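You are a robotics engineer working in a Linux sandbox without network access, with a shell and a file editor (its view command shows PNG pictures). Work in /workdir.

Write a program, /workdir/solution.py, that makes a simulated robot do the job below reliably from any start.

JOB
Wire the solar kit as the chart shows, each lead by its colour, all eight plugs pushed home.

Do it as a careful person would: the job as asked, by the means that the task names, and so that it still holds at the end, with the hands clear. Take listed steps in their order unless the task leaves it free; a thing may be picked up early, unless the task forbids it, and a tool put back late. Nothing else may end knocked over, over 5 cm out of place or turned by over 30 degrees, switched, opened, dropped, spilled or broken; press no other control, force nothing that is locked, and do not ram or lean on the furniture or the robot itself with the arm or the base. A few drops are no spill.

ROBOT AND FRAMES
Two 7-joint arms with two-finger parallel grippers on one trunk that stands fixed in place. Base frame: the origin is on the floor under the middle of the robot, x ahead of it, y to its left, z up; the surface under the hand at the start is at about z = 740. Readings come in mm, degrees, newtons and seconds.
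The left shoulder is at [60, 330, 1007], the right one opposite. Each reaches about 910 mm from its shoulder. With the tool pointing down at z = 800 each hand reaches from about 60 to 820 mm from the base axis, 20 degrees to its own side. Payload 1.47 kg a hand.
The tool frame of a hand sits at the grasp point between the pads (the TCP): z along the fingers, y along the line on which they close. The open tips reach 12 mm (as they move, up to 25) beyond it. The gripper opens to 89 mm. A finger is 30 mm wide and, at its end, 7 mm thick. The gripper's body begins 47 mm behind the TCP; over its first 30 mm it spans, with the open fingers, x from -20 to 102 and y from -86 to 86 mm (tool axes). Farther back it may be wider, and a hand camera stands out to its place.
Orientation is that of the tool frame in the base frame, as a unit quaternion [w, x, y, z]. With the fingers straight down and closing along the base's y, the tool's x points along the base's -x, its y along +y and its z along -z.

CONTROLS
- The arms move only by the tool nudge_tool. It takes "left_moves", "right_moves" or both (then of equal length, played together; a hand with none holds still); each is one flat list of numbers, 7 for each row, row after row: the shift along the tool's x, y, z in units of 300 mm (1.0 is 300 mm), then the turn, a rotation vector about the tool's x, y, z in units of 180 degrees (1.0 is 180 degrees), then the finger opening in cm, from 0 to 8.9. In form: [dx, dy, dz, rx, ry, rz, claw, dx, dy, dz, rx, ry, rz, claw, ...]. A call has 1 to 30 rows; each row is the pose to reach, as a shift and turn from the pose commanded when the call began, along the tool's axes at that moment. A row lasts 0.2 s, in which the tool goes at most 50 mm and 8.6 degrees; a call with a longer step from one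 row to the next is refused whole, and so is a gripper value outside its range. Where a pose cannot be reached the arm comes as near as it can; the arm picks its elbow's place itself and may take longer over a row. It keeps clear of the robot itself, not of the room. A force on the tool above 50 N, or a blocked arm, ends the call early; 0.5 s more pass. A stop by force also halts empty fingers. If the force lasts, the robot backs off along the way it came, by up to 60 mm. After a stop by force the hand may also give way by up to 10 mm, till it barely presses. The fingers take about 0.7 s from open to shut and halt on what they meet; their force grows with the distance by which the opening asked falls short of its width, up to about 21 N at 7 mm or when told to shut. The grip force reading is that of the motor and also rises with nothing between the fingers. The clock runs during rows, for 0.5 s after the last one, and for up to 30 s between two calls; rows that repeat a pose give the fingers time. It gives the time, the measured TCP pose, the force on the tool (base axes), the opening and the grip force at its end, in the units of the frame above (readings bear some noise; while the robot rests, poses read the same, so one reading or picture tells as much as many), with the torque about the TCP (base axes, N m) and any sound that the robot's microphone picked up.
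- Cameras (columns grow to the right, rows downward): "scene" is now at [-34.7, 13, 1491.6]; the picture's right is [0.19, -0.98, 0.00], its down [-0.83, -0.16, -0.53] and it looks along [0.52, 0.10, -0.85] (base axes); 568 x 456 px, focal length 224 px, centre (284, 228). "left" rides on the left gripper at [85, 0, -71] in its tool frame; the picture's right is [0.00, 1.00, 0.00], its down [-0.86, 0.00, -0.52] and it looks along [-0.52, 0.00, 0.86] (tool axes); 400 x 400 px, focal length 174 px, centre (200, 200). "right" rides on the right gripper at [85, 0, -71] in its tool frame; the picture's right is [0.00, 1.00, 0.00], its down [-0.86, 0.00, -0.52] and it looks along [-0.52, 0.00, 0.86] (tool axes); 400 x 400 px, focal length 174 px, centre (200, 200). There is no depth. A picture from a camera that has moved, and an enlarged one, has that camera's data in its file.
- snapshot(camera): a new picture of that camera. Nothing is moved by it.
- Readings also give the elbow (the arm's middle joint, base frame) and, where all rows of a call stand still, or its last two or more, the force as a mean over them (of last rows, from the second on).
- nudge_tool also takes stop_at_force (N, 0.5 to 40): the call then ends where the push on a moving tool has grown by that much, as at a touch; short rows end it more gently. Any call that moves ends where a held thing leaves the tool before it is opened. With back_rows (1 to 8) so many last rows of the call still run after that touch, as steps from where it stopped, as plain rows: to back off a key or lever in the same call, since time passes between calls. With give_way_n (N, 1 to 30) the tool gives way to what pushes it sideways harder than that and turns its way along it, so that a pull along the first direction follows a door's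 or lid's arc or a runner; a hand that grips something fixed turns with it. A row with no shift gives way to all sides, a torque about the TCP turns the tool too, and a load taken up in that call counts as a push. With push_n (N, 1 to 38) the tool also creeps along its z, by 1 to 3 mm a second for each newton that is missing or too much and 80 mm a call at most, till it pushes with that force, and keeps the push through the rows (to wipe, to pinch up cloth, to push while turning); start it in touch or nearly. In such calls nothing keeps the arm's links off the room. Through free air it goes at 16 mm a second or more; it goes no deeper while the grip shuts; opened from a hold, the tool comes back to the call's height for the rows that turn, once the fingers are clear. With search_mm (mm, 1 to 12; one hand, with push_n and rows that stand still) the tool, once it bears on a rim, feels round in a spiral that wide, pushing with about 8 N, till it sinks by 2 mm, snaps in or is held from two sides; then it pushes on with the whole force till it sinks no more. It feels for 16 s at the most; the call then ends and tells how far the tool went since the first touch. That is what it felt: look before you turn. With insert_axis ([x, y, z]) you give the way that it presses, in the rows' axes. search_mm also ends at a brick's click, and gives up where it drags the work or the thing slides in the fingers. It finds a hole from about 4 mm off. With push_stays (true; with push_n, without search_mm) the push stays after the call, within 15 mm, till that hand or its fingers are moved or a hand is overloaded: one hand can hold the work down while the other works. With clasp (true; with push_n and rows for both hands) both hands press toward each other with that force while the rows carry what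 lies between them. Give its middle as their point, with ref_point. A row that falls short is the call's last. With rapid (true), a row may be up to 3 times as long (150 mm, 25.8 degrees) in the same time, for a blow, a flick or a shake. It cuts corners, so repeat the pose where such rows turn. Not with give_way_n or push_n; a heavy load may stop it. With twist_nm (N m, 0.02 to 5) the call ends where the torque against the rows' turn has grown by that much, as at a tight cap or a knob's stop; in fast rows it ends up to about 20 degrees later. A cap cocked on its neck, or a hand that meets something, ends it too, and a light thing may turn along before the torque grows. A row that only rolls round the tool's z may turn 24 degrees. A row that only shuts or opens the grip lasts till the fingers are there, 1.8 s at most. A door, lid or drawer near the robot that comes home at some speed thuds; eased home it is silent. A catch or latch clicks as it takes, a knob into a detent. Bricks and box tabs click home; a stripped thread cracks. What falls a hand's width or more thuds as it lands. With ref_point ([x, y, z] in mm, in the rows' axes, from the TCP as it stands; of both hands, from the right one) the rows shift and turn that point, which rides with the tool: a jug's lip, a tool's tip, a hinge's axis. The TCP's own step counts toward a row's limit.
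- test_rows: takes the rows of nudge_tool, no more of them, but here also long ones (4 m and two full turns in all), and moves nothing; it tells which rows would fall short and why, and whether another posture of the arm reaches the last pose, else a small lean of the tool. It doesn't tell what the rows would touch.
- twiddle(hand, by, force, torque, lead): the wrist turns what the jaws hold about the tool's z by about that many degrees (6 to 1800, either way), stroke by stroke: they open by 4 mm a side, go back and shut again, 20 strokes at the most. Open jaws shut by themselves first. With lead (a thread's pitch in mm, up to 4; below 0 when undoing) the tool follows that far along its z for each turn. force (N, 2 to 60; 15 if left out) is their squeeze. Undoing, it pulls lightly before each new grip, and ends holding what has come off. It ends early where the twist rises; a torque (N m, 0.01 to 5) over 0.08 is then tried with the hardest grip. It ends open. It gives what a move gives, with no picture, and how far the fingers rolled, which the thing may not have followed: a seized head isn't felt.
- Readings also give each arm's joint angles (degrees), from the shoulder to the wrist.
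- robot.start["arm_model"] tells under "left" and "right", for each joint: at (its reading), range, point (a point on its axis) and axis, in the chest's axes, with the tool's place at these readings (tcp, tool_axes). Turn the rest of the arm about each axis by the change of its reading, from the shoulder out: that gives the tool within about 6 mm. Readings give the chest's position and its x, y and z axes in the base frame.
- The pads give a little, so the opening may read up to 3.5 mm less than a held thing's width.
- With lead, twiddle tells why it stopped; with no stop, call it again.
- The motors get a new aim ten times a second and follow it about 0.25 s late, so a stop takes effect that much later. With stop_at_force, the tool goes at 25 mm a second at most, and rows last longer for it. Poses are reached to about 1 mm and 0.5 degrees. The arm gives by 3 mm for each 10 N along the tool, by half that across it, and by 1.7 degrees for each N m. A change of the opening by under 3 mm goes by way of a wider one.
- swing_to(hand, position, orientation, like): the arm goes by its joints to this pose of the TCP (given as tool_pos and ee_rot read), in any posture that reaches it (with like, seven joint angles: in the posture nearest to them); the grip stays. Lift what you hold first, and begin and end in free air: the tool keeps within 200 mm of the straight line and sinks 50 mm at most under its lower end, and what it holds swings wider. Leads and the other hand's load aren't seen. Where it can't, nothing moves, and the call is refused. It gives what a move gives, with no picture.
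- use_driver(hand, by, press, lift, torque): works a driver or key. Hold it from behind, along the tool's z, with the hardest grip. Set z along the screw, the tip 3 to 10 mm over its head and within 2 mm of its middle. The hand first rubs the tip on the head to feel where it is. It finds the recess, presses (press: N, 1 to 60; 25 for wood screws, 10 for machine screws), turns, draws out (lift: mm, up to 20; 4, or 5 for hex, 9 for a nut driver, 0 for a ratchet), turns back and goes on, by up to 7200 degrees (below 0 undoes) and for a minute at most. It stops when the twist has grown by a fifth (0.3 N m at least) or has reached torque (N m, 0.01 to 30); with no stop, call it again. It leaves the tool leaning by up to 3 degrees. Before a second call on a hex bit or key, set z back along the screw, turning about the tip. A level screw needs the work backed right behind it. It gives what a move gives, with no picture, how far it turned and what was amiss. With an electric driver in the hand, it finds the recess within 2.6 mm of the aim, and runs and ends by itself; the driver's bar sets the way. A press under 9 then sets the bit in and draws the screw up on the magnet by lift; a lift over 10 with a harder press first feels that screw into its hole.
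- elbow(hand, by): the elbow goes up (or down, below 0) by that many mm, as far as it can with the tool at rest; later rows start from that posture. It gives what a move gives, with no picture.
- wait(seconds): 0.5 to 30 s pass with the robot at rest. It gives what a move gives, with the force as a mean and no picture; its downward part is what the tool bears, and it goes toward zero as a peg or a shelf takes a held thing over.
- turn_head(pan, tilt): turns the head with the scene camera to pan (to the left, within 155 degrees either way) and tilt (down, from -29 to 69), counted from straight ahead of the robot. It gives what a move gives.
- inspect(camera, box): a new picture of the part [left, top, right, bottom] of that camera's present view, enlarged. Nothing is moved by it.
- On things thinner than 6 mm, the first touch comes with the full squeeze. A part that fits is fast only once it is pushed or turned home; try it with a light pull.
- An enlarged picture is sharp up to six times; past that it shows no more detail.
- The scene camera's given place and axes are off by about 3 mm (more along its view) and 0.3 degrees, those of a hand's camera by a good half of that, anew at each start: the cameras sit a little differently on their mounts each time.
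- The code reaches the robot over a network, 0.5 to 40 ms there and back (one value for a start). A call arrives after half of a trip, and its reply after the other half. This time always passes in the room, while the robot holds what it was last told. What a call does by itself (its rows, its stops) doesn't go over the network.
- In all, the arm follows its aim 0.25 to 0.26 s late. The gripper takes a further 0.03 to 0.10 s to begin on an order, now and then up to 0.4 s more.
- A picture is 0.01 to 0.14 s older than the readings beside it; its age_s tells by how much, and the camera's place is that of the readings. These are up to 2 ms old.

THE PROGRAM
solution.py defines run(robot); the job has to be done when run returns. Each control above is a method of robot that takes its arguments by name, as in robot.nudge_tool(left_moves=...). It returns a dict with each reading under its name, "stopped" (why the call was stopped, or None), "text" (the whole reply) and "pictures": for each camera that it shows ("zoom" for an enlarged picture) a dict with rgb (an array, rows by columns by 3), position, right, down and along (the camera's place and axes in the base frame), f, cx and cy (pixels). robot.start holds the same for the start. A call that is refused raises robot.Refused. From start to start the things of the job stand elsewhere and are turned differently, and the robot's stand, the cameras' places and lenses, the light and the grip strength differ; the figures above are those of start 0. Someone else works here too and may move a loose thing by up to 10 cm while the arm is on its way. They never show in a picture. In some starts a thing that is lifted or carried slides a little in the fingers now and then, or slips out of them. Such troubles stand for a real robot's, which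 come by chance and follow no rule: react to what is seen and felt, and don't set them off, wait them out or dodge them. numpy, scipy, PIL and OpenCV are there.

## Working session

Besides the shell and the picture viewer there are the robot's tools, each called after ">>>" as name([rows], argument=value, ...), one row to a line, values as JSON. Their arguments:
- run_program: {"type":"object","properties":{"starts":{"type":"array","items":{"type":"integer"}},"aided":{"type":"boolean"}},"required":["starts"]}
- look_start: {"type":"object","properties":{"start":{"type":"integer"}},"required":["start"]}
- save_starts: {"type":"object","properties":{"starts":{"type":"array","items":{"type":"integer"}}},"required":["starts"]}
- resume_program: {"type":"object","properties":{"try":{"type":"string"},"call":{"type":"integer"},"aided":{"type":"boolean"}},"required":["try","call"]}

Start 0 reads:
clock: 0.0
left_tool_pos: [371.1, 276.8, 1120.7]
left_ee_rot: [0.0, 0.0, 1.0, 0.0]
left_ft_force: [-0.2, 0.3, 0.0]
left_ft_torque: [-0.02, 0.01, -0.01]
left_width: 88.7
left_grasp_force: 0.0
left_joint angles: [69.8, -43.0, -36.6, 118.1, -24.3, 98.0, -142.2]
left_elbow: [27.5, 498.5, 1250.6]
right_tool_pos: [380.6, -93.0, 1063.1]
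right_ee_rot: [0.0, 0.0, 1.0, 0.0]
right_ft_force: [-0.1, 0.1, 0.3]
right_ft_torque: [0.0, 0.03, 0.0]
right_width: 88.6
right_grasp_force: 0.0
right_joint angles: [45.7, -15.8, -7.9, 117.3, -2.2, 78.4, -141.5]
right_elbow: [43.2, -355.9, 1301.8]
chest position: [0.1, 0.1, 1006.9]
chest axes: [[1.0, 0.0004, 0.0], [-0.0004, 1.0, 0.0], [0.0, 0.0, 1.0]]
head pan, tilt: [10.9, 58.2]
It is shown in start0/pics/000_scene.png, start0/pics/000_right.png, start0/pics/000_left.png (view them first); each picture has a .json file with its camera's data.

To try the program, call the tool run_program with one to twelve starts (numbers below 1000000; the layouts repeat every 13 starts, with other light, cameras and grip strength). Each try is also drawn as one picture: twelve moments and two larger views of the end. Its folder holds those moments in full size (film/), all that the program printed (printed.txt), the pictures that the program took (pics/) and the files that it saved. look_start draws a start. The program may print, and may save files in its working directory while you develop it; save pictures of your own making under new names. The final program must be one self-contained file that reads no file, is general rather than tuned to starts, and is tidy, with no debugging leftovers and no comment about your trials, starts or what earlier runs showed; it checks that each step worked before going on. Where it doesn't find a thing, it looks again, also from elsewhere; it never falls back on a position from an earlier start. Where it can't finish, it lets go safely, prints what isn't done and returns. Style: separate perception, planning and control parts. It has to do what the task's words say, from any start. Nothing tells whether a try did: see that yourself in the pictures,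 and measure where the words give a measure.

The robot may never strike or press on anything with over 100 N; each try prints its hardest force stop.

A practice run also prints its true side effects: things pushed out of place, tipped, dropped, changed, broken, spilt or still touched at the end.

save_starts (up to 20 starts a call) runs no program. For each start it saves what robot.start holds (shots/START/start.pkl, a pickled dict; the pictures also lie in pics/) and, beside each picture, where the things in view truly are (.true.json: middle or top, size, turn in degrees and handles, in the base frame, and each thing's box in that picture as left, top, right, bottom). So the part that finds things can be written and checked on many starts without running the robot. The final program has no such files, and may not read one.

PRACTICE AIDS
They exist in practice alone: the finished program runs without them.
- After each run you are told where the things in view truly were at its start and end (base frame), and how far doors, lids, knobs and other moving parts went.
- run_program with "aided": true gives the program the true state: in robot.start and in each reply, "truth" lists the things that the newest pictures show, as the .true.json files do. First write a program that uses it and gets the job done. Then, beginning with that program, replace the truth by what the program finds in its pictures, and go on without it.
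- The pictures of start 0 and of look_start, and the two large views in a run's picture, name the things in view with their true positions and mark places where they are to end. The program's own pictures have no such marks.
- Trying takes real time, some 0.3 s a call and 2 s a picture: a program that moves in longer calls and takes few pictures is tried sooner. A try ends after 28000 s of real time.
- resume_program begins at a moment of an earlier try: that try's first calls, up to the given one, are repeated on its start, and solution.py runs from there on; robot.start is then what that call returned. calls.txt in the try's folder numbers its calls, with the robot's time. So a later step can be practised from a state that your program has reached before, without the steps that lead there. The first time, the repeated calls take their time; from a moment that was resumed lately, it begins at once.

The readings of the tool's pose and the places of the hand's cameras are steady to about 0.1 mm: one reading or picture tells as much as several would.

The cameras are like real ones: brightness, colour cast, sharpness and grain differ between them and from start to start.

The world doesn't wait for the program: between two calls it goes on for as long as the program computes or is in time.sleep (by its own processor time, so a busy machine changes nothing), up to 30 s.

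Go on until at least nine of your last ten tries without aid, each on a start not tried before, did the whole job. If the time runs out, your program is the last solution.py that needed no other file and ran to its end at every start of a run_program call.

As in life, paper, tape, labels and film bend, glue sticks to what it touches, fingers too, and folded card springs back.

```bash
cd /workdir; ls -laR . | head -50; cat start0/pics/*.json; nproc; python3 -c "import cv2, numpy, scipy; print(cv2.__version__, numpy.__version__, scipy.__version__)"
```

```text
.:
total 16
drwxr-xr-x  4 agent agent 4096 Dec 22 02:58 .
drwxr-xr-x 22 root  root  4096 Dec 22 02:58 ..
drwxr-xr-x  2 agent agent 4096 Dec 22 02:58 pics
drwxr-xr-x  3 agent agent 4096 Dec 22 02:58 start0

./pics:
total 8
drwxr-xr-x 2 agent agent 4096 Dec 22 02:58 .
drwxr-xr-x 4 agent agent 4096 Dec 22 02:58 ..

./start0:
total 12
drwxr-xr-x 3 agent agent 4096 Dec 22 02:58 .
drwxr-xr-x 4 agent agent 4096 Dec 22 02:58 ..
drwxr-xr-x 2 agent agent 4096 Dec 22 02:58 pics

./start0/pics:
total 792
drwxr-xr-x 2 agent agent   4096 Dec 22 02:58 .
drwxr-xr-x 3 agent agent   4096 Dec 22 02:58 ..
-rw-r--r-- 1 agent agent    195 Jan  1  1970 000_left.json
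-rw-r--r-- 1 agent agent 203258 Jan  1  1970 000_left.png
-rw-r--r-- 1 agent agent    190 Jan  1  1970 000_right.json
-rw-r--r-- 1 agent agent 214164 Jan  1  1970 000_right.png
-rw-r--r-- 1 agent agent    195 Jan  1  1970 000_scene.json
-rw-r--r-- 1 agent agent 366619 Jan  1  1970 000_scene.png
{"position": [286.8, 277.4, 1190.9], "right": [-0.0002, 1.0, -0.0001], "down": [0.8566, 0.0002, 0.5161], "along": [0.5161, -0.0001, -0.8566], "f": 174.5, "cx": 200.0, "cy": 200.0, "age_s": 0.028}{"position": [295.2, -91.7, 1134.2], "right": [0.0003, 1.0, 0.0002], "down": [0.8566, -0.0003, 0.5161], "along": [0.5161, 0.0, -0.8566], "f": 174.5, "cx": 200.0, "cy": 200.0, "age_s": 0.019}{"position": [-34.7, 13.0, 1491.6], "right": [0.1893, -0.9819, 0.0], "down": [-0.8349, -0.1609, -0.5263], "along": [0.5168, 0.0996, -0.8503], "f": 224.5, "cx": 284.0, "cy": 228.0, "age_s": 0.033}2
4.12.0 2.3.5 1.16.1
```

View /workdir/start0/pics/000_scene.png

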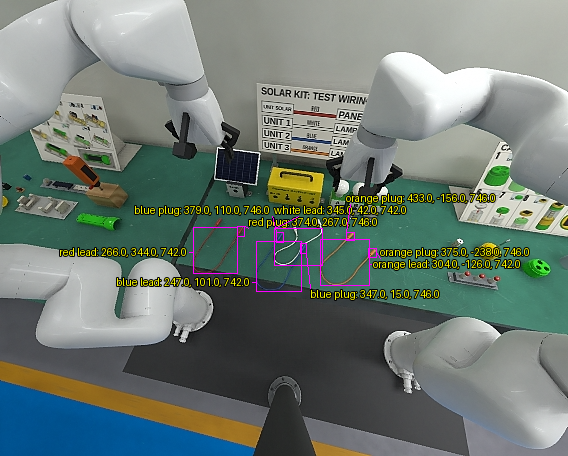

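View /workdir/start0/pics/000_right.png

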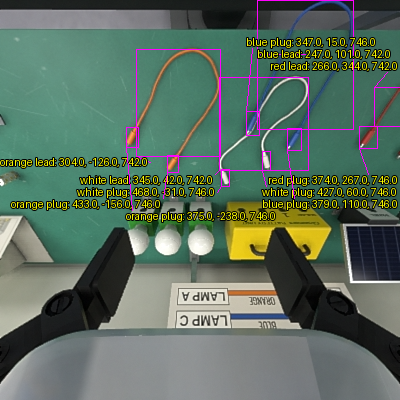

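View /workdir/start0/pics/000_left.png

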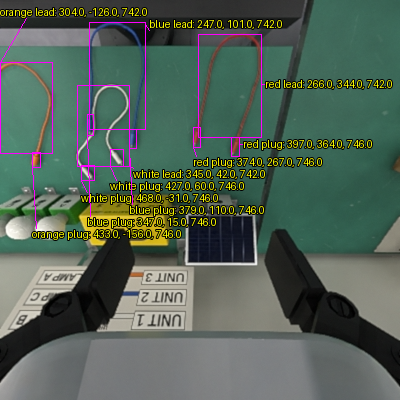

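>>> save_starts(starts=[0,1,2,3,4,5,6,7,8,9,10,11,12])

```text
shots/0: start.pkl, pics/000_scene.true.json, pics/000_right.true.json, pics/000_left.true.json
shots/1: start.pkl, pics/000_scene.true.json, pics/000_right.true.json, pics/000_left.true.json
shots/2: start.pkl, pics/000_scene.true.json, pics/000_right.true.json, pics/000_left.true.json
shots/3: start.pkl, pics/000_scene.true.json, pics/000_right.true.json, pics/000_left.true.json
shots/4: start.pkl, pics/000_scene.true.json, pics/000_right.true.json, pics/000_left.true.json
shots/5: start.pkl, pics/000_scene.true.json, pics/000_right.true.json, pics/000_left.true.json
shots/6: start.pkl, pics/000_scene.true.json, pics/000_right.true.json, pics/000_left.true.json
shots/7: start.pkl, pics/000_scene.true.json, pics/000_right.true.json, pics/000_left.true.json
shots/8: start.pkl, pics/000_scene.true.json, pics/000_right.true.json, pics/000_left.true.json
shots/9: start.pkl, pics/000_scene.true.json, pics/000_right.true.json, pics/000_left.true.json
shots/10: start.pkl, pics/000_scene.true.json, pics/000_right.true.json, pics/000_left.true.json
shots/11: start.pkl, pics/000_scene.true.json, pics/000_right.true.json, pics/000_left.true.json
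shots/12: start.pkl, pics/000_scene.true.json, pics/000_right.true.json, pics/000_left.true.json
```

```bash
cd /workdir; ls -R shots/0; for c in scene right left; do echo $c; cat shots/0/pics/000_$c.true.json; echo; done; python3 -c "
import pickle
d=pickle.load(open('shots/0/start.pkl','rb'))
for k,v in d.items():
    if k=='pictures':
        for c,p in v.items(): print(c,{kk:(vv if kk!='rgb' else vv.shape) for kk,vv in p.items()})
    else: print(k,v)
"
```

```text
shots/0:
pics
start.pkl

shots/0/pics:
000_left.json
000_left.png
000_left.true.json
000_right.json
000_right.png
000_right.true.json
000_scene.json
000_scene.png
000_scene.true.json
scene
{"time_s": 0.0, "things": [{"name": "red lead", "centre": [266.0, 344.0, 742.0], "corners": [[194.0, 327.0, 742.0], [353.0, 272.0, 746.0], [376.0, 369.0, 746.0], [204.0, 391.0, 742.0]], "top_z": 746.0, "box": [193, 227, 237, 273]}, {"name": "red plug", "centre": [397.0, 364.0, 746.0], "size": [12.0, 12.0, 48.0], "yaw": -103.0, "tilt": 90, "foot_top_z": [740.0, 752.0]}, {"name": "red plug", "centre": [374.0, 267.0, 746.0], "size": [12.0, 12.0, 48.0], "yaw": -103.0, "tilt": 90, "foot_top_z": [740.0, 752.0], "box": [237, 226, 244, 236]}, {"name": "white lead", "centre": [345.0, 42.0, 742.0], "corners": [[270.0, 75.0, 742.0], [436.0, -45.0, 745.0], [448.0, -40.0, 746.0], [289.0, 112.0, 742.0]], "top_z": 746.0, "box": [274, 228, 322, 265]}, {"name": "white plug", "centre": [427.0, 60.0, 746.0], "size": [12.0, 12.0, 48.0], "yaw": -66.0, "tilt": 90, "foot_top_z": [740.0, 752.0]}, {"name": "white plug", "centre": [468.0, -31.0, 746.0], "size": [12.0, 12.0, 48.0], "yaw": -66.0, "tilt": 90, "foot_top_z": [740.0, 752.0]}, {"name": "blue lead", "centre": [247.0, 101.0, 742.0], "corners": [[177.0, 84.0, 741.0], [326.0, 22.0, 746.0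], [358.0, 116.0, 746.0], [190.0, 152.0, 741.0]], "top_z": 746.0, "box": [256, 241, 301, 291]}, {"name": "blue plug", "centre": [379.0, 110.0, 746.0], "size": [12.0, 12.0, 48.0], "yaw": -109.0, "tilt": 90, "foot_top_z": [740.0, 752.0], "box": [276, 232, 283, 242]}, {"name": "blue plug", "centre": [347.0, 15.0, 746.0], "size": [12.0, 12.0, 48.0], "yaw": -109.0, "tilt": 90, "foot_top_z": [740.0, 752.0], "box": [300, 243, 306, 253]}, {"name": "orange lead", "centre": [304.0, -126.0, 742.0], "corners": [[231.0, -111.0, 742.0], [357.0, -225.0, 746.0], [415.0, -143.0, 746.0], [276.0, -57.0, 742.0]], "top_z": 746.0, "box": [320, 239, 369, 285]}, {"name": "orange plug", "centre": [433.0, -156.0, 746.0], "size": [12.0, 12.0, 48.0], "yaw": -125.0, "tilt": 90, "foot_top_z": [740.0, 752.0], "box": [346, 232, 354, 240]}, {"name": "orange plug", "centre": [375.0, -238.0, 746.0], "size": [12.0, 12.0, 48.0], "yaw": -125.0, "tilt": 90, "foot_top_z": [740.0, 752.0], "box": [368, 248, 376, 257]}]}
right
{"time_s": 0.0, "things": [{"name": "red lead", "centre": [266.0, 344.0, 742.0], "corners": [[194.0, 327.0, 742.0], [353.0, 272.0, 746.0], [376.0, 369.0, 746.0], [204.0, 391.0, 742.0]], "top_z": 746.0, "box": [374, 87, 400, 126]}, {"name": "red plug", "centre": [397.0, 364.0, 746.0], "size": [12.0, 12.0, 48.0], "yaw": -103.0, "tilt": 90, "foot_top_z": [740.0, 752.0]}, {"name": "red plug", "centre": [374.0, 267.0, 746.0], "size": [12.0, 12.0, 48.0], "yaw": -103.0, "tilt": 90, "foot_top_z": [740.0, 752.0], "box": [359, 126, 377, 148]}, {"name": "white lead", "centre": [345.0, 42.0, 742.0], "corners": [[270.0, 75.0, 742.0], [436.0, -45.0, 745.0], [448.0, -40.0, 746.0], [289.0, 112.0, 742.0]], "top_z": 746.0, "box": [219, 77, 308, 170]}, {"name": "white plug", "centre": [427.0, 60.0, 746.0], "size":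 [12.0, 12.0, 48.0], "yaw": -66.0, "tilt": 90, "foot_top_z": [740.0, 752.0], "box": [262, 151, 270, 170]}, {"name": "white plug", "centre": [468.0, -31.0, 746.0], "size": [12.0, 12.0, 48.0], "yaw": -66.0, "tilt": 90, "foot_top_z": [740.0, 752.0], "box": [221, 169, 229, 186]}, {"name": "blue lead", "centre": [247.0, 101.0, 742.0], "corners": [[177.0, 84.0, 741.0], [326.0, 22.0, 746.0], [358.0, 116.0, 746.0], [190.0, 152.0, 741.0]], "top_z": 746.0, "box": [257, 0, 353, 129]}, {"name": "blue plug", "centre": [379.0, 110.0, 746.0], "size": [12.0, 12.0, 48.0], "yaw": -109.0, "tilt": 90, "foot_top_z": [740.0, 752.0], "box": [287, 128, 301, 150]}, {"name": "blue plug", "centre": [347.0, 15.0, 746.0], "size": [12.0, 12.0, 48.0], "yaw": -109.0, "tilt": 90, "foot_top_z": [740.0, 752.0], "box": [246, 111, 259, 135]}, {"name": "orange lead", "centre": [304.0, -126.0, 742.0], "corners": [[231.0, -111.0, 742.0], [357.0, -225.0, 746.0], [415.0, -143.0, 746.0], [276.0, -57.0, 742.0]], "top_z": 746.0, "box": [136, 49, 220, 156]}, {"name": "orange plug", "centre": [433.0, -156.0, 746.0], "size": [12.0, 12.0, 48.0], "yaw": -125.0, "tilt": 90, "foot_top_z": [740.0, 752.0], "box": [167, 155, 178, 172]}, {"name": "orange plug", "centre": [375.0, -238.0, 746.0], "size": [12.0, 12.0, 48.0], "yaw": -125.0, "tilt": 90, "foot_top_z": [740.0, 752.0], "box": [126, 127, 138, 147]}]}
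left
{"time_s": 0.0, "things": [{"name": "red lead", "centre": [266.0, 344.0, 742.0], "corners": [[194.0, 327.0, 742.0], [353.0, 272.0, 746.0], [376.0, 369.0, 746.0], [204.0, 391.0, 742.0]], "top_z": 746.0, "box": [198, 34, 261, 137]}, {"name": "red plug", "centre": [397.0, 364.0, 746.0], "size": [12.0, 12.0, 48.0], "yaw": -103.0, "tilt": 90, "foot_top_z": [740.0, 752.0], "box": [231, 137, 239, 156]}, {"name": "red plug", "centre": [374.0, 267.0, 746.0], "size": [12.0, 12.0, 48.0], "yaw": -103.0, "tilt": 90, "foot_top_z": [740.0, 752.0], "box": [193, 127, 200, 147]}, {"name": "white lead", "centre": [345.0, 42.0, 742.0], "corners": [[270.0, 75.0, 742.0], [436.0, -45.0, 745.0], [448.0, -40.0, 746.0], [289.0, 112.0, 742.0]], "top_z": 746.0, "box": [77, 85, 129, 166]}, {"name": "white plug", "centre": [427.0, 60.0, 746.0], "size": [12.0, 12.0, 48.0], "yaw": -66.0, "tilt": 90, "foot_top_z": [740.0, 752.0], "box": [110, 149, 123, 166]}, {"name": "white plug", "centre": [468.0, -31.0, 746.0], "size": [12.0, 12.0, 48.0], "yaw": -66.0, "tilt": 90, "foot_top_z": [740.0, 752.0], "box": [81, 165, 94, 180]}, {"name": "blue lead", "centre": [247.0, 101.0, 742.0], "corners": [[177.0, 84.0, 741.0], [326.0, 22.0, 746.0], [358.0, 116.0, 746.0], [190.0, 152.0, 741.0]], "top_z": 746.0, "box": [89, 22, 145, 129]}, {"name": "blue plug", "centre": [379.0, 110.0, 746.0], "size": [12.0, 12.0, 48.0], "yaw": -109.0, "tilt": 90, "foot_top_z": [740.0, 752.0], "box": [129, 129, 136, 148]}, {"name": "blue plug", "centre": [347.0, 15.0, 746.0], "size": [12.0, 12.0, 48.0], "yaw": -109.0, "tilt": 90, "foot_top_z": [740.0, 752.0], "box": [87, 114, 93, 135]}, {"name": "orange lead", "centre": [304.0, -126.0, 742.0], "corners": [[231.0, -111.0, 742.0], [357.0, -225.0, 746.0], [415.0, -143.0, 746.0], [276.0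, -57.0, 742.0]], "top_z": 746.0, "box": [0, 62, 52, 153]}, {"name": "orange plug", "centre": [433.0, -156.0, 746.0], "size": [12.0, 12.0, 48.0], "yaw": -125.0, "tilt": 90, "foot_top_z": [740.0, 752.0], "box": [32, 152, 40, 167]}, {"name": "orange plug", "centre": [375.0, -238.0, 746.0], "size": [12.0, 12.0, 48.0], "yaw": -125.0, "tilt": 90, "foot_top_z": [740.0, 752.0]}]}
stopped None
text clock: 0.0
left_tool_pos: [371.1, 276.8, 1120.7]
left_ee_rot: [0.0, 0.0, 1.0, 0.0]
left_ft_force: [-0.2, 0.3, 0.0]
left_ft_torque: [-0.02, 0.01, -0.01]
left_width: 88.7
left_grasp_force: 0.0
left_joint angles: [69.8, -43.0, -36.6, 118.1, -24.3, 98.0, -142.2]
left_elbow: [27.5, 498.5, 1250.6]
right_tool_pos: [380.6, -93.0, 1063.1]
right_ee_rot: [0.0, 0.0, 1.0, 0.0]
right_ft_force: [-0.1, 0.1, 0.3]
right_ft_torque: [0.0, 0.03, 0.0]
right_width: 88.6
right_grasp_force: 0.0
right_joint angles: [45.7, -15.8, -7.9, 117.3, -2.2, 78.4, -141.5]
right_elbow: [43.2, -355.9, 1301.8]
chest position: [0.1, 0.1, 1006.9]
chest axes: [[1.0, 0.0004, 0.0], [-0.0004, 1.0, 0.0], [0.0, 0.0, 1.0]]
head pan, tilt: [10.9, 58.2]
clock 0.0
left_tool_pos [371.1, 276.8, 1120.7]
left_ee_rot [0.0, 0.0, 1.0, 0.0]
left_ft_force [-0.2, 0.3, 0.0]
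left_ft_torque [-0.02, 0.01, -0.01]
left_width 88.7
left_grasp_force 0.0
left_joint angles [69.8, -43.0, -36.6, 118.1, -24.3, 98.0, -142.2]
left_elbow [27.5, 498.5, 1250.6]
right_tool_pos [380.6, -93.0, 1063.1]
right_ee_rot [0.0, 0.0, 1.0, 0.0]
right_ft_force [-0.1, 0.1, 0.3]
right_ft_torque [0.0, 0.03, 0.0]
right_width 88.6
right_grasp_force 0.0
right_joint angles [45.7, -15.8, -7.9, 117.3, -2.2, 78.4, -141.5]
right_elbow [43.2, -355.9, 1301.8]
chest position [0.1, 0.1, 1006.9]
chest axes [[1.0, 0.0004, 0.0], [-0.0004, 1.0, 0.0], [0.0, 0.0, 1.0]]
head pan, tilt [10.9, 58.2]
scene {'position': array([ -34.7,   13. , 1491.6]), 'right': array([ 0.1893, -0.9819,  0.    ]), 'down': array([-0.8349, -0.1609, -0.5263]), 'along': array([ 0.5168,  0.0996, -0.8503]), 'f': 224.5, 'cx': 284.0, 'cy': 228.0, 'age_s': 0.033, 'rgb': (456, 568, 3)}
right {'position': array([ 295.2,  -91.7, 1134.2]), 'right': array([3.e-04, 1.e+00, 2.e-04]), 'down': array([ 8.566e-01, -3.000e-04,  5.161e-01]), 'along': array([ 0.5161,  0.    , -0.8566]), 'f': 174.5, 'cx': 200.0, 'cy': 200.0, 'age_s': 0.019, 'rgb': (400, 400, 3)}
left {'position': array([ 286.8,  277.4, 1190.9]), 'right': array([-2.e-04,  1.e+00, -1.e-04]), 'down': array([8.566e-01, 2.000e-04, 5.161e-01]), 'along': array([ 5.161e-01, -1.000e-04, -8.566e-01]), 'f': 174.5, 'cx': 200.0, 'cy': 200.0, 'age_s': 0.028, 'rgb': (400, 400, 3)}
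arm_model {'left': {'at': [69.83, -43.04, -36.6, 118.09, -24.26, 98.0, -142.23], 'range': [[-175.0, 175.0], [-116.0, 118.0], [-175.0, 175.0], [-3.0, 181.0], [-175.0, 175.0], [-95.0, 178.0], [-175.0, 175.0]], 'point': [[60.0, 330.0, 0.0], [60.0, 330.0, 0.0], [-8.9, 517.7, 214.2], [31.1, 499.6, 242.9], [311.0, 323.1, 360.6], [311.0, 323.1, 360.6], [371.1, 276.6, 263.5]], 'axis': [[0.0, 0.0, -1.0], [0.9387, 0.3447, 0.0], [0.2353, -0.6406, -0.7309], [0.6033, 0.6859, -0.4069], [-0.783, 0.6062, -0.1392], [0.6122, 0.7907, 0.0], [0.0001, -0.0001, 1.0]], 'slides': [False, False, False, False, False, False, False], 'tcp': [371.1, 276.6, 113.7], 'tool_axes': [[-1.0, -0.0005, 0.0001], [-0.0005, 1.0, 0.0001], [-0.0001, 0.0001, -1.0]]}, 'right': {'at': [45.71, -15.83, -7.95, 117.31, -2.21, 78.38, -141.52], 'range': [[-175.0, 175.0], [-116.0, 118.0], [-175.0, 175.0], [-3.0, 181.0], [-175.0, 175.0], [-95.0, 178.0], [-175.0, 175.0]], 'point': [[60.0, -330.0, 0.0], [60.0, -330.0, 0.0], [4.2, -387.2, 281.9], [44.3, -356.5, 296.1], [320.9, -140.2, 302.9], [320.9, -140.2, 302.9], [380.4, -92.9, 205.9]], 'axis': [[0.0, 0.0, 1.0], [-0.7158, 0.6983, 0.0], [-0.1905, -0.1952, 0.9621], [-0.616, 0.7868, 0.0377], [0.7666, 0.6098, -0.2014], [-0.6225, 0.7826, 0.0], [0.0001, 0.0, -1.0]], 'slides': [False, False, False, False, False, False, False], 'tcp': [380.4, -92.9, 56.1], 'tool_axes': [[-1.0, -0.0003, 0.0], [-0.0003, 1.0, 0.0], [0.0001, 0.0, -1.0]]}}
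```

```bash
cd /workdir; python3 -c "
import pickle,numpy as np,cv2
ims=[]
for s in range(13):
    d=pickle.load(open(f'shots/{s}/start.pkl','rb'))
    im=d['pictures']['scene']['rgb'][60:320,130:450]
    ims.append(cv2.resize(im,None,fx=2,fy=2,interpolation=cv2.INTER_CUBIC))
    print(s,d['left_tool_pos'],d['right_tool_pos'],d['head pan, tilt'],d['chest position'],d['pictures']['scene']['position'],d['pictures']['scene']['f'],d['pictures']['left']['f'],d['pictures']['right']['f'])
ims+= [ims[0]*0]*5
for k in range(3):
    g=np.vstack([np.hstack(ims[k*6+r*3:k*6+r*3+3]) for r in range(2)])
    cv2.imwrite(f'v{k}.png',g[:,:,::-1])
"
```

```text
0 [371.1, 276.8, 1120.7] [380.6, -93.0, 1063.1] [10.9, 58.2] [0.1, 0.1, 1006.9] [ -34.7   13.  1491.6] 224.5 174.5 174.5
1 [399.6, 314.0, 1144.5] [381.8, -87.0, 1097.0] [10.5, 52.7] [0.1, -0.1, 1007.1] [ -28.8   13.5 1498.5] 272.3 174.5 174.5
2 [400.1, 232.7, 1096.0] [369.1, -131.3, 1074.6] [10.4, 58.5] [0.0, 0.0, 1006.9] [ -34.9   12.3 1491.2] 234.5 174.5 174.5
3 [381.4, 262.2, 1133.9] [372.0, -122.1, 1151.5] [-1.9, 58.1] [0.1, -0.0, 1006.9] [ -33.2   -2.3 1491.9] 221.6 174.5 174.5
4 [387.2, 253.5, 1083.4] [385.6, -69.2, 1065.8] [0.5, 58.1] [0.1, -0.0, 1007.0] [-3.3200e+01  7.0000e-01  1.4918e+03] 231.6 174.5 174.5
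5 [380.0, 264.1, 1108.7] [379.5, -97.2, 1127.6] [9.2, 59.4] [-0.0, 0.0, 1007.0] [ -35.6   10.8 1490.2] 278.2 174.5 174.5
6 [346.1, 306.9, 1115.1] [385.2, -71.1, 1081.9] [15.1, 60.3] [0.1, 0.0, 1007.0] [ -38.    17.3 1489.2] 214.8 174.5 174.5
7 [321.1, 224.3, 1168.5] [365.0, -141.9, 1125.8] [5.7, 53.3] [-0.2, 0.1, 1007.1] [ -28.6    7.4 1497.8] 262.6 174.5 174.5
8 [406.2, 221.6, 1092.1] [373.4, -118.6, 1069.7] [2.7, 58.3] [0.1, -0.0, 1006.9] [ -33.5    3.3 1491.6] 262.1 174.5 174.5
9 [388.4, 251.2, 1092.3] [383.7, -77.9, 1086.6] [3.1, 57.2] [0.0, 0.1, 1006.9] [ -32.3    3.7 1492.9] 237.4 174.5 174.5
10 [316.9, 230.0, 1159.8] [385.5, -68.2, 1147.1] [11.1, 57.3] [-0.1, 0.1, 1007.1] [ -33.7   13.4 1492.7] 275.0 174.5 174.5
11 [331.1, 208.8, 1167.0] [385.2, -69.8, 1164.1] [11.6, 57.7] [0.1, -0.1, 1007.0] [ -34.2   14.  1492.3] 281.5 174.5 174.5
12 [333.7, 205.1, 1119.6] [373.4, -117.6, 1077.8] [7.0, 56.6] [0.1, -0.2, 1007.0] [ -32.1    8.6 1493.6] 249.7 174.5 174.5
```

View /workdir/v0.png

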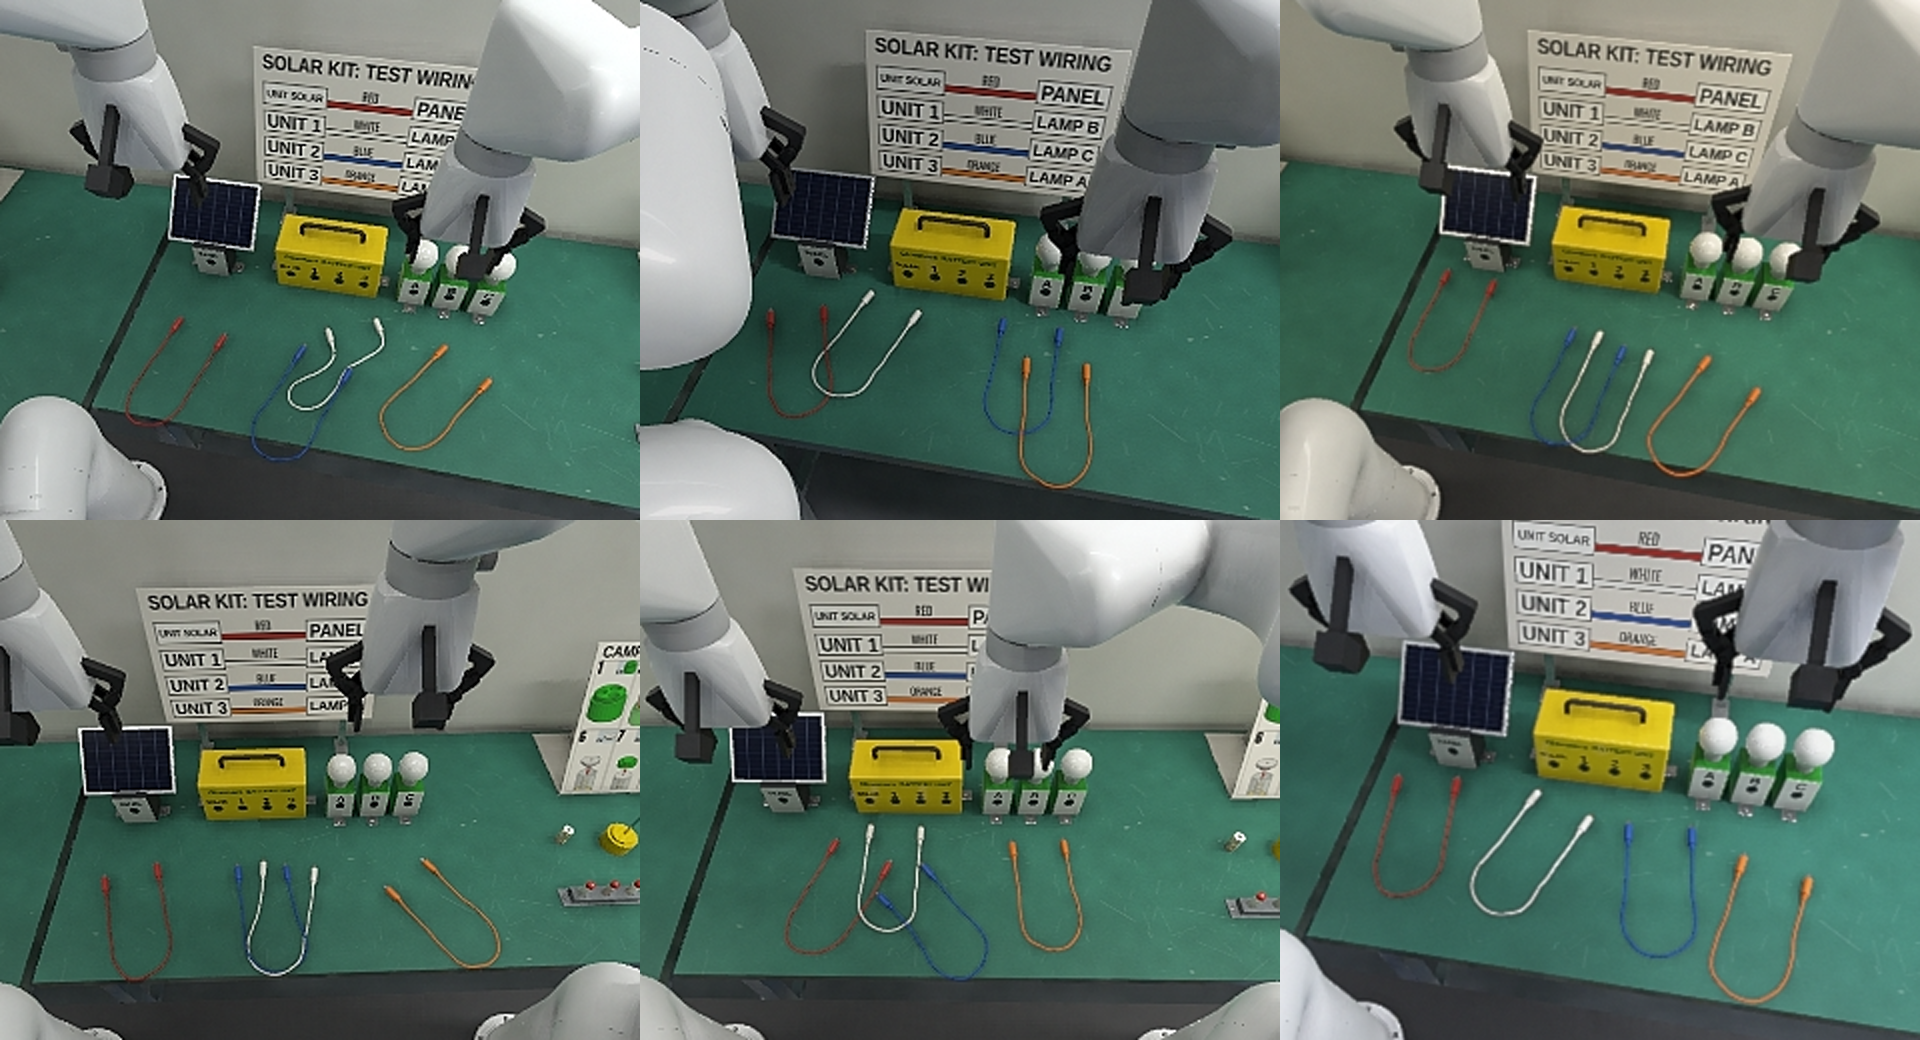

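View /workdir/v1.png

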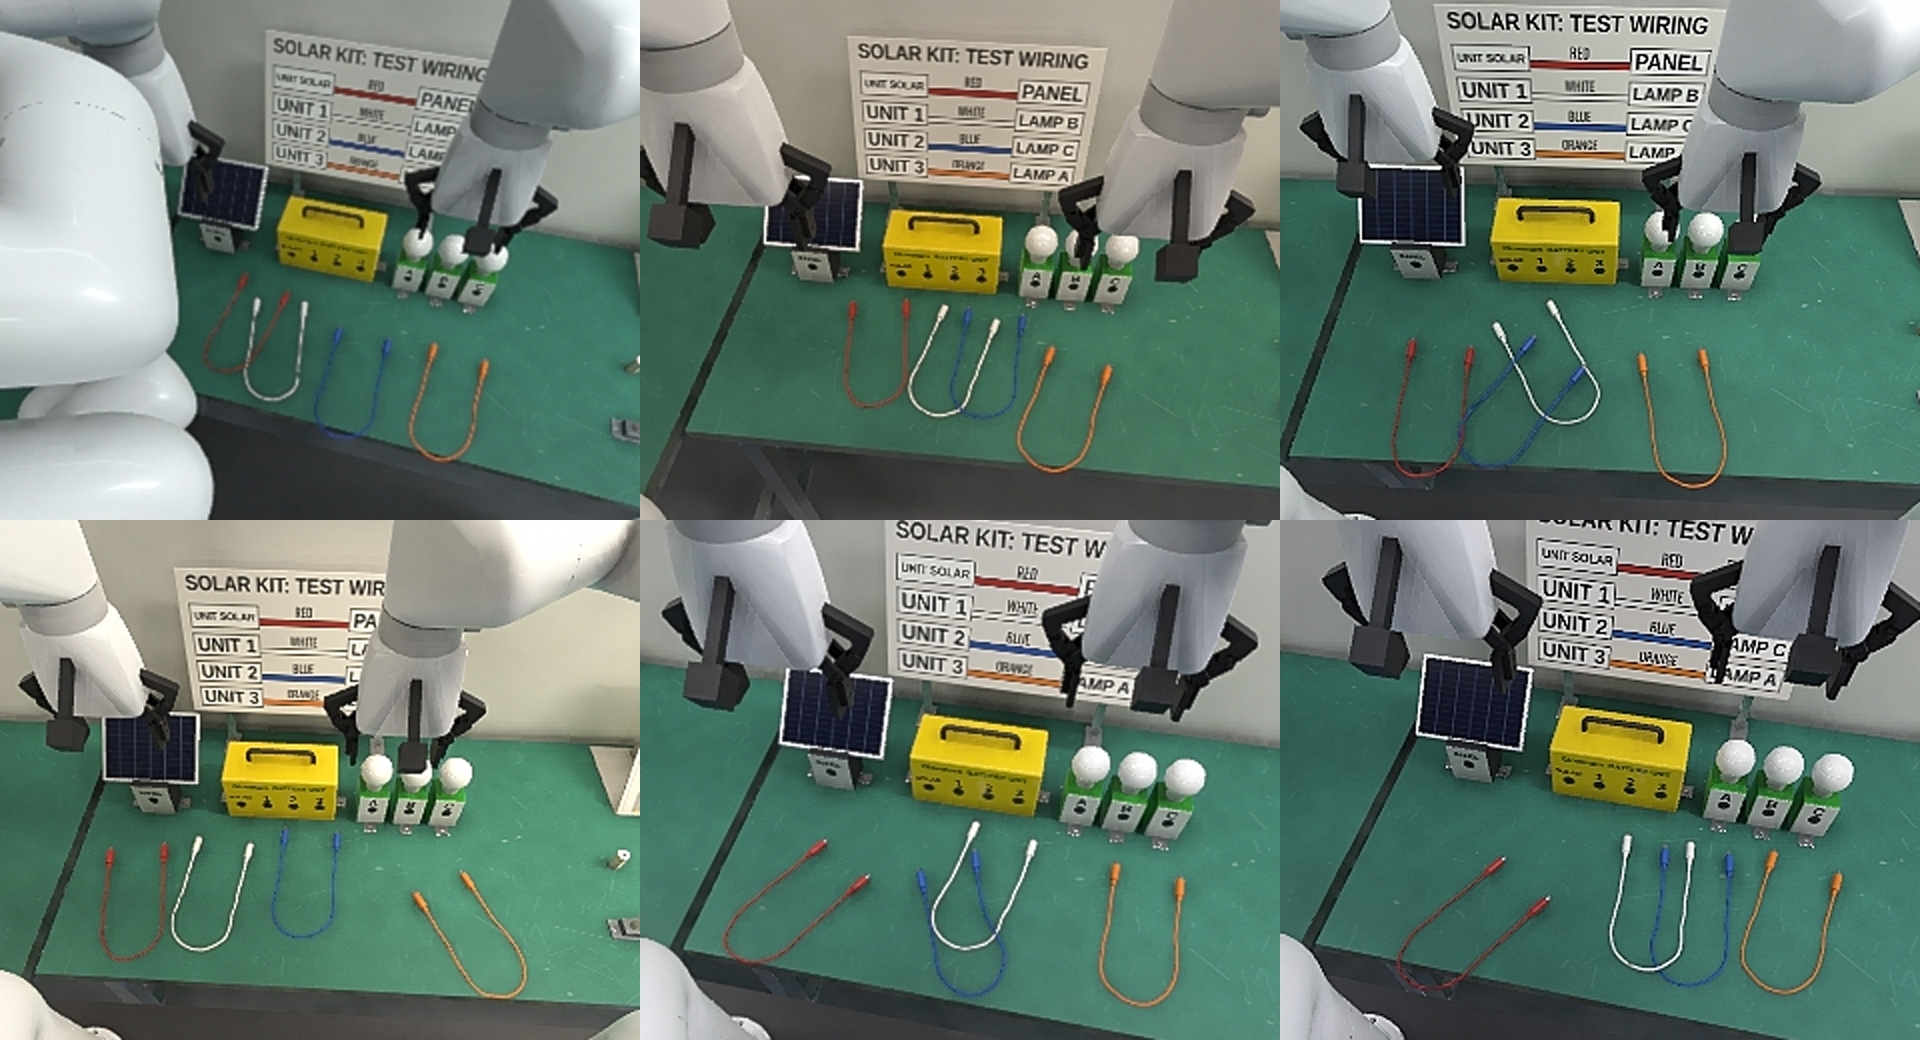

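```bash
cd /workdir; python3 -c "
import json
for s in range(13):
    seen={}
    for c in ['scene','left','right']:
        for t in json.load(open(f'shots/{s}/pics/000_{c}.true.json'))['things']:
            seen[(t['name'],tuple(t['centre']))]=t
    print(s)
    for k,t in seen.items():
        if 'lead' not in t['name']: print('   ',t['name'],t['centre'],t.get('yaw'),t.get('tilt'),t.get('size'))
"
cat > solution.py <<'E'
import numpy as np
def run(robot):
    print(robot.start.get('truth'))
    print([m for m in dir(robot) if not m.startswith('_')])
    r=robot.swing_to(hand='right',position=[330,-380,1050],orientation=[0,0,1,0])
    print(r['text'])
    r=robot.swing_to(hand='left',position=[330,450,1050],orientation=[0,0,1,0])
    r=robot.turn_head(pan=5,tilt=50)
    print(r.keys(), r['pictures'].keys())
    r=robot.snapshot(camera='scene')
    print(r['text'])
    r=robot.inspect(camera='scene',box=[200,80,400,280])
    print(r['text'],{k:(v if k!='rgb' else v.shape) for k,v in r['pictures']['zoom'].items()})
    r=robot.inspect(camera='scene',box=[220,180,320,260])
    print(r['text'],{k:(v if k!='rgb' else v.shape) for k,v in r['pictures']['zoom'].items()})
    r=robot.inspect(camera='scene',box=[300,180,400,260])
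    r=robot.inspect(camera='scene',box=[240,260,340,340])
E
```

```text
0
    red plug [397.0, 364.0, 746.0] -103.0 90 [12.0, 12.0, 48.0]
    red plug [374.0, 267.0, 746.0] -103.0 90 [12.0, 12.0, 48.0]
    white plug [427.0, 60.0, 746.0] -66.0 90 [12.0, 12.0, 48.0]
    white plug [468.0, -31.0, 746.0] -66.0 90 [12.0, 12.0, 48.0]
    blue plug [379.0, 110.0, 746.0] -109.0 90 [12.0, 12.0, 48.0]
    blue plug [347.0, 15.0, 746.0] -109.0 90 [12.0, 12.0, 48.0]
    orange plug [433.0, -156.0, 746.0] -125.0 90 [12.0, 12.0, 48.0]
    orange plug [375.0, -238.0, 746.0] -125.0 90 [12.0, 12.0, 48.0]
1
    red plug [519.0, 437.0, 746.0] -69.0 90 [12.0, 12.0, 48.0]
    red plug [547.0, 347.0, 746.0] -70.0 89 [12.0, 12.0, 48.0]
    white plug [598.0, 280.0, 746.0] -108.0 90 [12.0, 12.0, 48.0]
    white plug [568.0, 184.0, 746.0] -108.0 90 [12.0, 12.0, 48.0]
    blue plug [576.0, 27.0, 746.0] -92.0 90 [12.0, 12.0, 48.0]
    blue plug [572.0, -72.0, 746.0] -92.0 90 [12.0, 12.0, 48.0]
    orange plug [498.0, -23.0, 746.0] -87.0 90 [12.0, 12.0, 48.0]
    orange plug [503.0, -122.0, 746.0] -87.0 90 [12.0, 12.0, 48.0]
2
    red plug [501.0, 409.0, 746.0] -95.0 90 [12.0, 12.0, 48.0]
    red plug [492.0, 309.0, 746.0] -95.0 90 [12.0, 12.0, 48.0]
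    white plug [411.0, 80.0, 746.0] -103.0 90 [12.0, 12.0, 48.0]
    white plug [388.0, -17.0, 746.0] -103.0 90 [12.0, 12.0, 48.0]
    blue plug [409.0, 131.0, 746.0] -102.0 90 [12.0, 12.0, 48.0]
    blue plug [388.0, 33.0, 746.0] -103.0 90 [12.0, 12.0, 48.0]
    orange plug [395.0, -118.0, 746.0] -119.0 90 [12.0, 12.0, 48.0]
    orange plug [346.0, -206.0, 746.0] -119.0 90 [12.0, 12.0, 48.0]
3
    red plug [387.0, 371.0, 746.0] -74.0 90 [12.0, 12.0, 48.0]
    red plug [415.0, 275.0, 746.0] -74.0 90 [12.0, 12.0, 48.0]
    white plug [413.0, 69.0, 746.0] -91.0 90 [12.0, 12.0, 48.0]
    white plug [395.0, -31.0, 746.0] -97.0 90 [12.0, 12.0, 48.0]
    blue plug [404.0, 117.0, 746.0] -83.0 90 [12.0, 12.0, 48.0]
    blue plug [402.0, 22.0, 746.0] -82.0 90 [12.0, 12.0, 48.0]
    orange plug [349.0, -178.0, 746.0] -54.0 90 [12.0, 12.0, 48.0]
    orange plug [408.0, -260.0, 746.0] -54.0 90 [12.0, 12.0, 48.0]
4
    red plug [453.0, 228.0, 746.0] -110.0 90 [12.0, 12.0, 48.0]
    red plug [404.0, 122.0, 746.0] -111.0 90 [12.0, 12.0, 48.0]
    white plug [488.0, 160.0, 746.0] -93.0 90 [12.0, 12.0, 48.0]
    white plug [484.0, 60.0, 746.0] -91.0 90 [12.0, 12.0, 48.0]
    blue plug [339.0, 119.0, 746.0] -46.0 88 [12.0, 12.0, 48.0]
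    blue plug [401.0, 43.0, 746.0] -52.0 90 [12.0, 12.0, 48.0]
    orange plug [450.0, -119.0, 746.0] -87.0 90 [12.0, 12.0, 48.0]
    orange plug [456.0, -219.0, 746.0] -87.0 90 [12.0, 12.0, 48.0]
5
    red plug [481.0, 419.0, 746.0] -84.0 90 [12.0, 12.0, 48.0]
    red plug [492.0, 320.0, 746.0] -84.0 90 [12.0, 12.0, 48.0]
    white plug [490.0, 187.0, 746.0] -112.0 90 [12.0, 12.0, 48.0]
    white plug [453.0, 94.0, 746.0] -112.0 90 [12.0, 12.0, 48.0]
    blue plug [448.0, 24.0, 746.0] -85.0 90 [12.0, 12.0, 48.0]
    blue plug [457.0, -76.0, 746.0] -85.0 90 [12.0, 12.0, 48.0]
    orange plug [418.0, -154.0, 746.0] -103.0 90 [12.0, 12.0, 48.0]
    orange plug [395.0, -252.0, 746.0] -103.0 90 [12.0, 12.0, 48.0]
6
    red plug [468.0, 301.0, 746.0] -93.0 90 [12.0, 12.0, 48.0]
    red plug [445.0, 200.0, 746.0] -96.0 90 [12.0, 12.0, 48.0]
    white plug [414.0, 253.0, 746.0] -80.0 90 [12.0, 12.0, 48.0]
    white plug [432.0, 154.0, 746.0] -80.0 90 [12.0, 12.0, 48.0]
    blue plug [390.0, 72.0, 746.0] -91.0 90 [12.0, 12.0, 48.0]
    blue plug [388.0, -28.0, 746.0] -91.0 90 [12.0, 12.0, 48.0]
    orange plug [401.0, -117.0, 746.0] -96.0 90 [12.0, 12.0, 48.0]
    orange plug [390.0, -216.0, 746.0] -96.0 90 [12.0, 12.0, 48.0]
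7
    red plug [572.0, 245.0, 746.0] -83.0 90 [12.0, 12.0, 48.0]
    red plug [584.0, 145.0, 746.0] -83.0 90 [12.0, 12.0, 48.0]
    white plug [581.0, 77.0, 746.0] -104.0 90 [12.0, 12.0, 48.0]
    white plug [557.0, -20.0, 746.0] -104.0 90 [12.0, 12.0, 48.0]
    blue plug [577.0, 30.0, 746.0] -94.0 90 [12.0, 12.0, 48.0]
    blue plug [570.0, -69.0, 746.0] -94.0 90 [12.0, 12.0, 48.0]
    orange plug [504.0, -119.0, 746.0] -108.0 90 [12.0, 12.0, 48.0]
    orange plug [474.0, -215.0, 746.0] -108.0 90 [12.0, 12.0, 48.0]
8
    red plug [388.0, 315.0, 746.0] -88.0 90 [12.0, 12.0, 48.0]
    red plug [378.0, 217.0, 746.0] -89.0 90 [12.0, 12.0, 48.0]
    white plug [429.0, 175.0, 746.0] -60.0 90 [12.0, 12.0, 48.0]
    white plug [479.0, 88.0, 746.0] -60.0 90 [12.0, 12.0, 48.0]
    blue plug [405.0, 124.0, 746.0] -120.0 89 [12.0, 12.0, 48.0]
    blue plug [353.0, 39.0, 746.0] -122.0 90 [12.0, 12.0, 48.0]
    orange plug [378.0, -66.0, 746.0] -82.0 90 [12.0, 12.0, 48.0]
    orange plug [391.0, -165.0, 746.0] -82.0 90 [12.0, 12.0, 48.0]
9
    red plug [426.0, 397.0, 746.0] -80.0 90 [12.0, 12.0, 48.0]
    red plug [444.0, 298.0, 746.0] -80.0 90 [12.0, 12.0, 48.0]
    white plug [464.0, 239.0, 746.0] -95.0 90 [12.0, 12.0, 48.0]
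    white plug [454.0, 140.0, 746.0] -95.0 90 [12.0, 12.0, 48.0]
    blue plug [492.0, 75.0, 746.0] -92.0 90 [12.0, 12.0, 48.0]
    blue plug [488.0, -25.0, 746.0] -92.0 90 [12.0, 12.0, 48.0]
    orange plug [367.0, -174.0, 746.0] -63.0 90 [12.0, 12.0, 48.0]
    orange plug [413.0, -264.0, 746.0] -63.0 90 [12.0, 12.0, 48.0]
10
    red plug [407.0, 319.0, 746.0] -122.0 90 [12.0, 12.0, 48.0]
    red plug [355.0, 234.0, 746.0] -122.0 90 [12.0, 12.0, 48.0]
    white plug [490.0, 75.0, 746.0] -100.0 90 [12.0, 12.0, 48.0]
    white plug [471.0, -23.0, 746.0] -98.0 90 [12.0, 12.0, 48.0]
    blue plug [380.0, 139.0, 746.0] -67.0 90 [12.0, 12.0, 48.0]
    blue plug [432.0, 62.0, 746.0] -75.0 90 [12.0, 12.0, 48.0]
    orange plug [452.0, -158.0, 746.0] -95.0 90 [12.0, 12.0, 48.0]
    orange plug [444.0, -258.0, 746.0] -95.0 90 [12.0, 12.0, 48.0]
11
    red plug [377.0, 243.0, 746.0] -123.0 90 [12.0, 12.0, 48.0]
    red plug [323.0, 159.0, 746.0] -123.0 90 [12.0, 12.0, 48.0]
    white plug [458.0, 50.0, 746.0] -86.0 90 [12.0, 12.0, 48.0]
    white plug [464.0, -50.0, 746.0] -87.0 90 [12.0, 12.0, 48.0]
    blue plug [446.0, -12.0, 746.0] -85.0 90 [12.0, 12.0, 48.0]
    blue plug [454.0, -112.0, 746.0] -85.0 90 [12.0, 12.0, 48.0]
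    orange plug [474.0, -176.0, 746.0] -102.0 90 [12.0, 12.0, 48.0]
    orange plug [453.0, -274.0, 746.0] -102.0 90 [12.0, 12.0, 48.0]
12
    red plug [407.0, 311.0, 746.0] -110.0 90 [12.0, 12.0, 48.0]
    red plug [373.0, 217.0, 746.0] -110.0 88 [12.0, 12.0, 48.0]
    white plug [503.0, 226.0, 746.0] -98.0 90 [12.0, 12.0, 48.0]
    white plug [489.0, 127.0, 746.0] -98.0 90 [12.0, 12.0, 48.0]
    blue plug [400.0, 1.0, 746.0] -61.0 90 [12.0, 12.0, 48.0]
    blue plug [466.0, -80.0, 746.0] -60.0 90 [12.0, 12.0, 48.0]
    orange plug [442.0, -135.0, 746.0] -110.0 89 [12.0, 12.0, 48.0]
    orange plug [409.0, -229.0, 746.0] -110.0 90 [12.0, 12.0, 48.0]
```

>>> run_program(starts=[0], aided=true)

```text
start 0: the program ran to its end; ended at 5 s after 8 calls; force stops 0; side effects: none; picture: runs/002_start0/film.png
truly, at the start (base frame, mm): red lead middle [266.0, 344.0, 742.0]; red plug middle [397.0, 364.0, 746.0], turned -103.0 degrees; red plug middle [374.0, 267.0, 746.0], turned -103.0 degrees; white lead middle [345.0, 42.0, 742.0]; white plug middle [427.0, 60.0, 746.0], turned -66.0 degrees; white plug middle [468.0, -31.0, 746.0], turned -66.0 degrees; blue lead middle [247.0, 101.0, 742.0]; blue plug middle [379.0, 110.0, 746.0], turned -109.0 degrees; blue plug middle [347.0, 15.0, 746.0], turned -109.0 degrees; orange lead middle [304.0, -126.0, 742.0]; orange plug middle [433.0, -156.0, 746.0], turned -125.0 degrees; orange plug middle [375.0, -238.0, 746.0], turned -125.0 degrees
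truly, at the end (base frame, mm): red lead middle [266.0, 344.0, 742.0]; red plug middle [397.0, 364.0, 746.0], turned -103.0 degrees; red plug middle [374.0, 267.0, 746.0], turned -103.0 degrees; white lead middle [345.0, 42.0, 742.0]; white plug middle [427.0, 60.0, 746.0], turned -66.0 degrees; white plug middle [468.0, -31.0, 746.0], turned -66.0 degrees; blue lead middle [247.0, 101.0, 742.0]; blue plug middle [379.0, 110.0, 746.0], turned -109.0 degrees; blue plug middle [347.0, 15.0, 746.0], turned -109.0 degrees; orange lead middle [304.0, -126.0, 742.0]; orange plug middle [433.0, -156.0, 746.0], turned -125.0 degrees; orange plug middle [375.0, -238.0, 746.0], turned -125.0 degrees; lantern cell middle [333.0, -530.0, 769.0], turned -90.0 degrees; lantern cell middle [333.0, -575.0, 769.0], turned -90.0 degrees; lamp tower middle [463.0, -540.0, 760.0], turned -90.0 degrees; lantern cell middle [333.0, -620.0, 769.0], turned -90.0 degrees
e': 'blue plug', 'centre': [379.0, 110.0, 746.0], 'size': [12.0, 12.0, 48.0], 'yaw': -109.0, 'tilt': 90, 'foot_top_z': [740.0, 752.0]}, {'name': 'blue plug', 'centre': [347.0, 15.0, 746.0], 'size': [12.0, 12.0, 48.0], 'yaw': -109.0, 'tilt': 90, 'foot_top_z': [740.0, 752.0]}, {'name': 'orange lead', 'centre': [304.0, -126.0, 742.0], 'corners': [[231.0, -111.0, 742.0], [357.0, -225.0, 746.0], [415.0, -143.0, 746.0], [276.0, -57.0, 742.0]], 'top_z': 746.0}, {'name': 'orange plug', 'centre': [433.0, -156.0, 746.0], 'size': [12.0, 12.0, 48.0], 'yaw': -125.0, 'tilt': 90, 'foot_top_z': [740.0, 752.0]}, {'name': 'orange plug', 'centre': [375.0, -238.0, 746.0], 'size': [12.0, 12.0, 48.0], 'yaw': -125.0, 'tilt': 90, 'foot_top_z': [740.0, 752.0]}]
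['Refused', 'start']
clock: 2.2
left_tool_pos: [371.1, 276.5, 1120.7]
left_ee_rot: [0.0, 0.0, 1.0, 0.0]
left_ft_force: [0.1, -0.3, -0.5]
left_ft_torque: [0.02, 0.03, 0.02]
left_width: 88.7
left_grasp_force: 0.1
left_joint angles: [69.8, -43.0, -36.6, 118.1, -24.3, 98.0, -142.2]
left_elbow: [27.5, 498.5, 1250.6]
right_tool_pos: [329.9, -380.0, 1050.0]
right_ee_rot: [0.001, 0.002, 1.0, 0.0]
right_ft_force: [0.3, 0.1, -0.9]
right_ft_torque: [-0.02, 0.01, 0.05]
right_width: 88.6
right_grasp_force: 0.1
right_joint angles: [41.9, -52.7, -33.1, 136.4, -25.8, 91.1, -160.0]
right_elbow: [-76.0, -488.5, 1219.1]
chest position: [0.1, 0.1, 1006.9]
chest axes: [[1.0, 0.0, 0.0], [0.0, 1.0, 0.0], [0.0, 0.0, 1.0]]
head pan, tilt: [10.9, 58.2]
dict_keys(['stopped', 'text', 'clock', 'left_tool_pos', 'left_ee_rot', 'left_ft_force', 'left_ft_torque', 'left_width', 'left_grasp_force', 'left_joint angles', 'left_elbow', 'right_tool_pos', 'right_ee_rot', 'right_ft_force', 'right_ft_torque', 'right_width', 'right_grasp_force', 'right_joint angles', 'right_elbow', 'chest position', 'chest axes', 'head pan, tilt', 'truth', 'pictures']) dict_keys([])
taken
2.28 times; it has an f, cx and cy of its own {'position': array([ -25.4,    6.8, 1502.1]), 'right': array([ 0.0882, -0.9961,  0.    ]), 'down': array([-0.7632, -0.0676, -0.6426]), 'along': array([ 0.6401,  0.0567, -0.7662]), 'f': 511.9, 'cx': 247.5, 'cy': 337.4, 'age_s': 0.026, 'rgb': (456, 568, 3)}
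5.68 times; it has an f, cx and cy of its own {'position': array([ -25.4,    6.8, 1502.1]), 'right': array([ 0.0882, -0.9961,  0.    ]), 'down': array([-0.7632, -0.0676, -0.6426]), 'along': array([ 0.6401,  0.0567, -0.7662]), 'f': 1275.2, 'cx': 363.5, 'cy': 273.4, 'age_s': 0.022, 'rgb': (456, 568, 3)}
```

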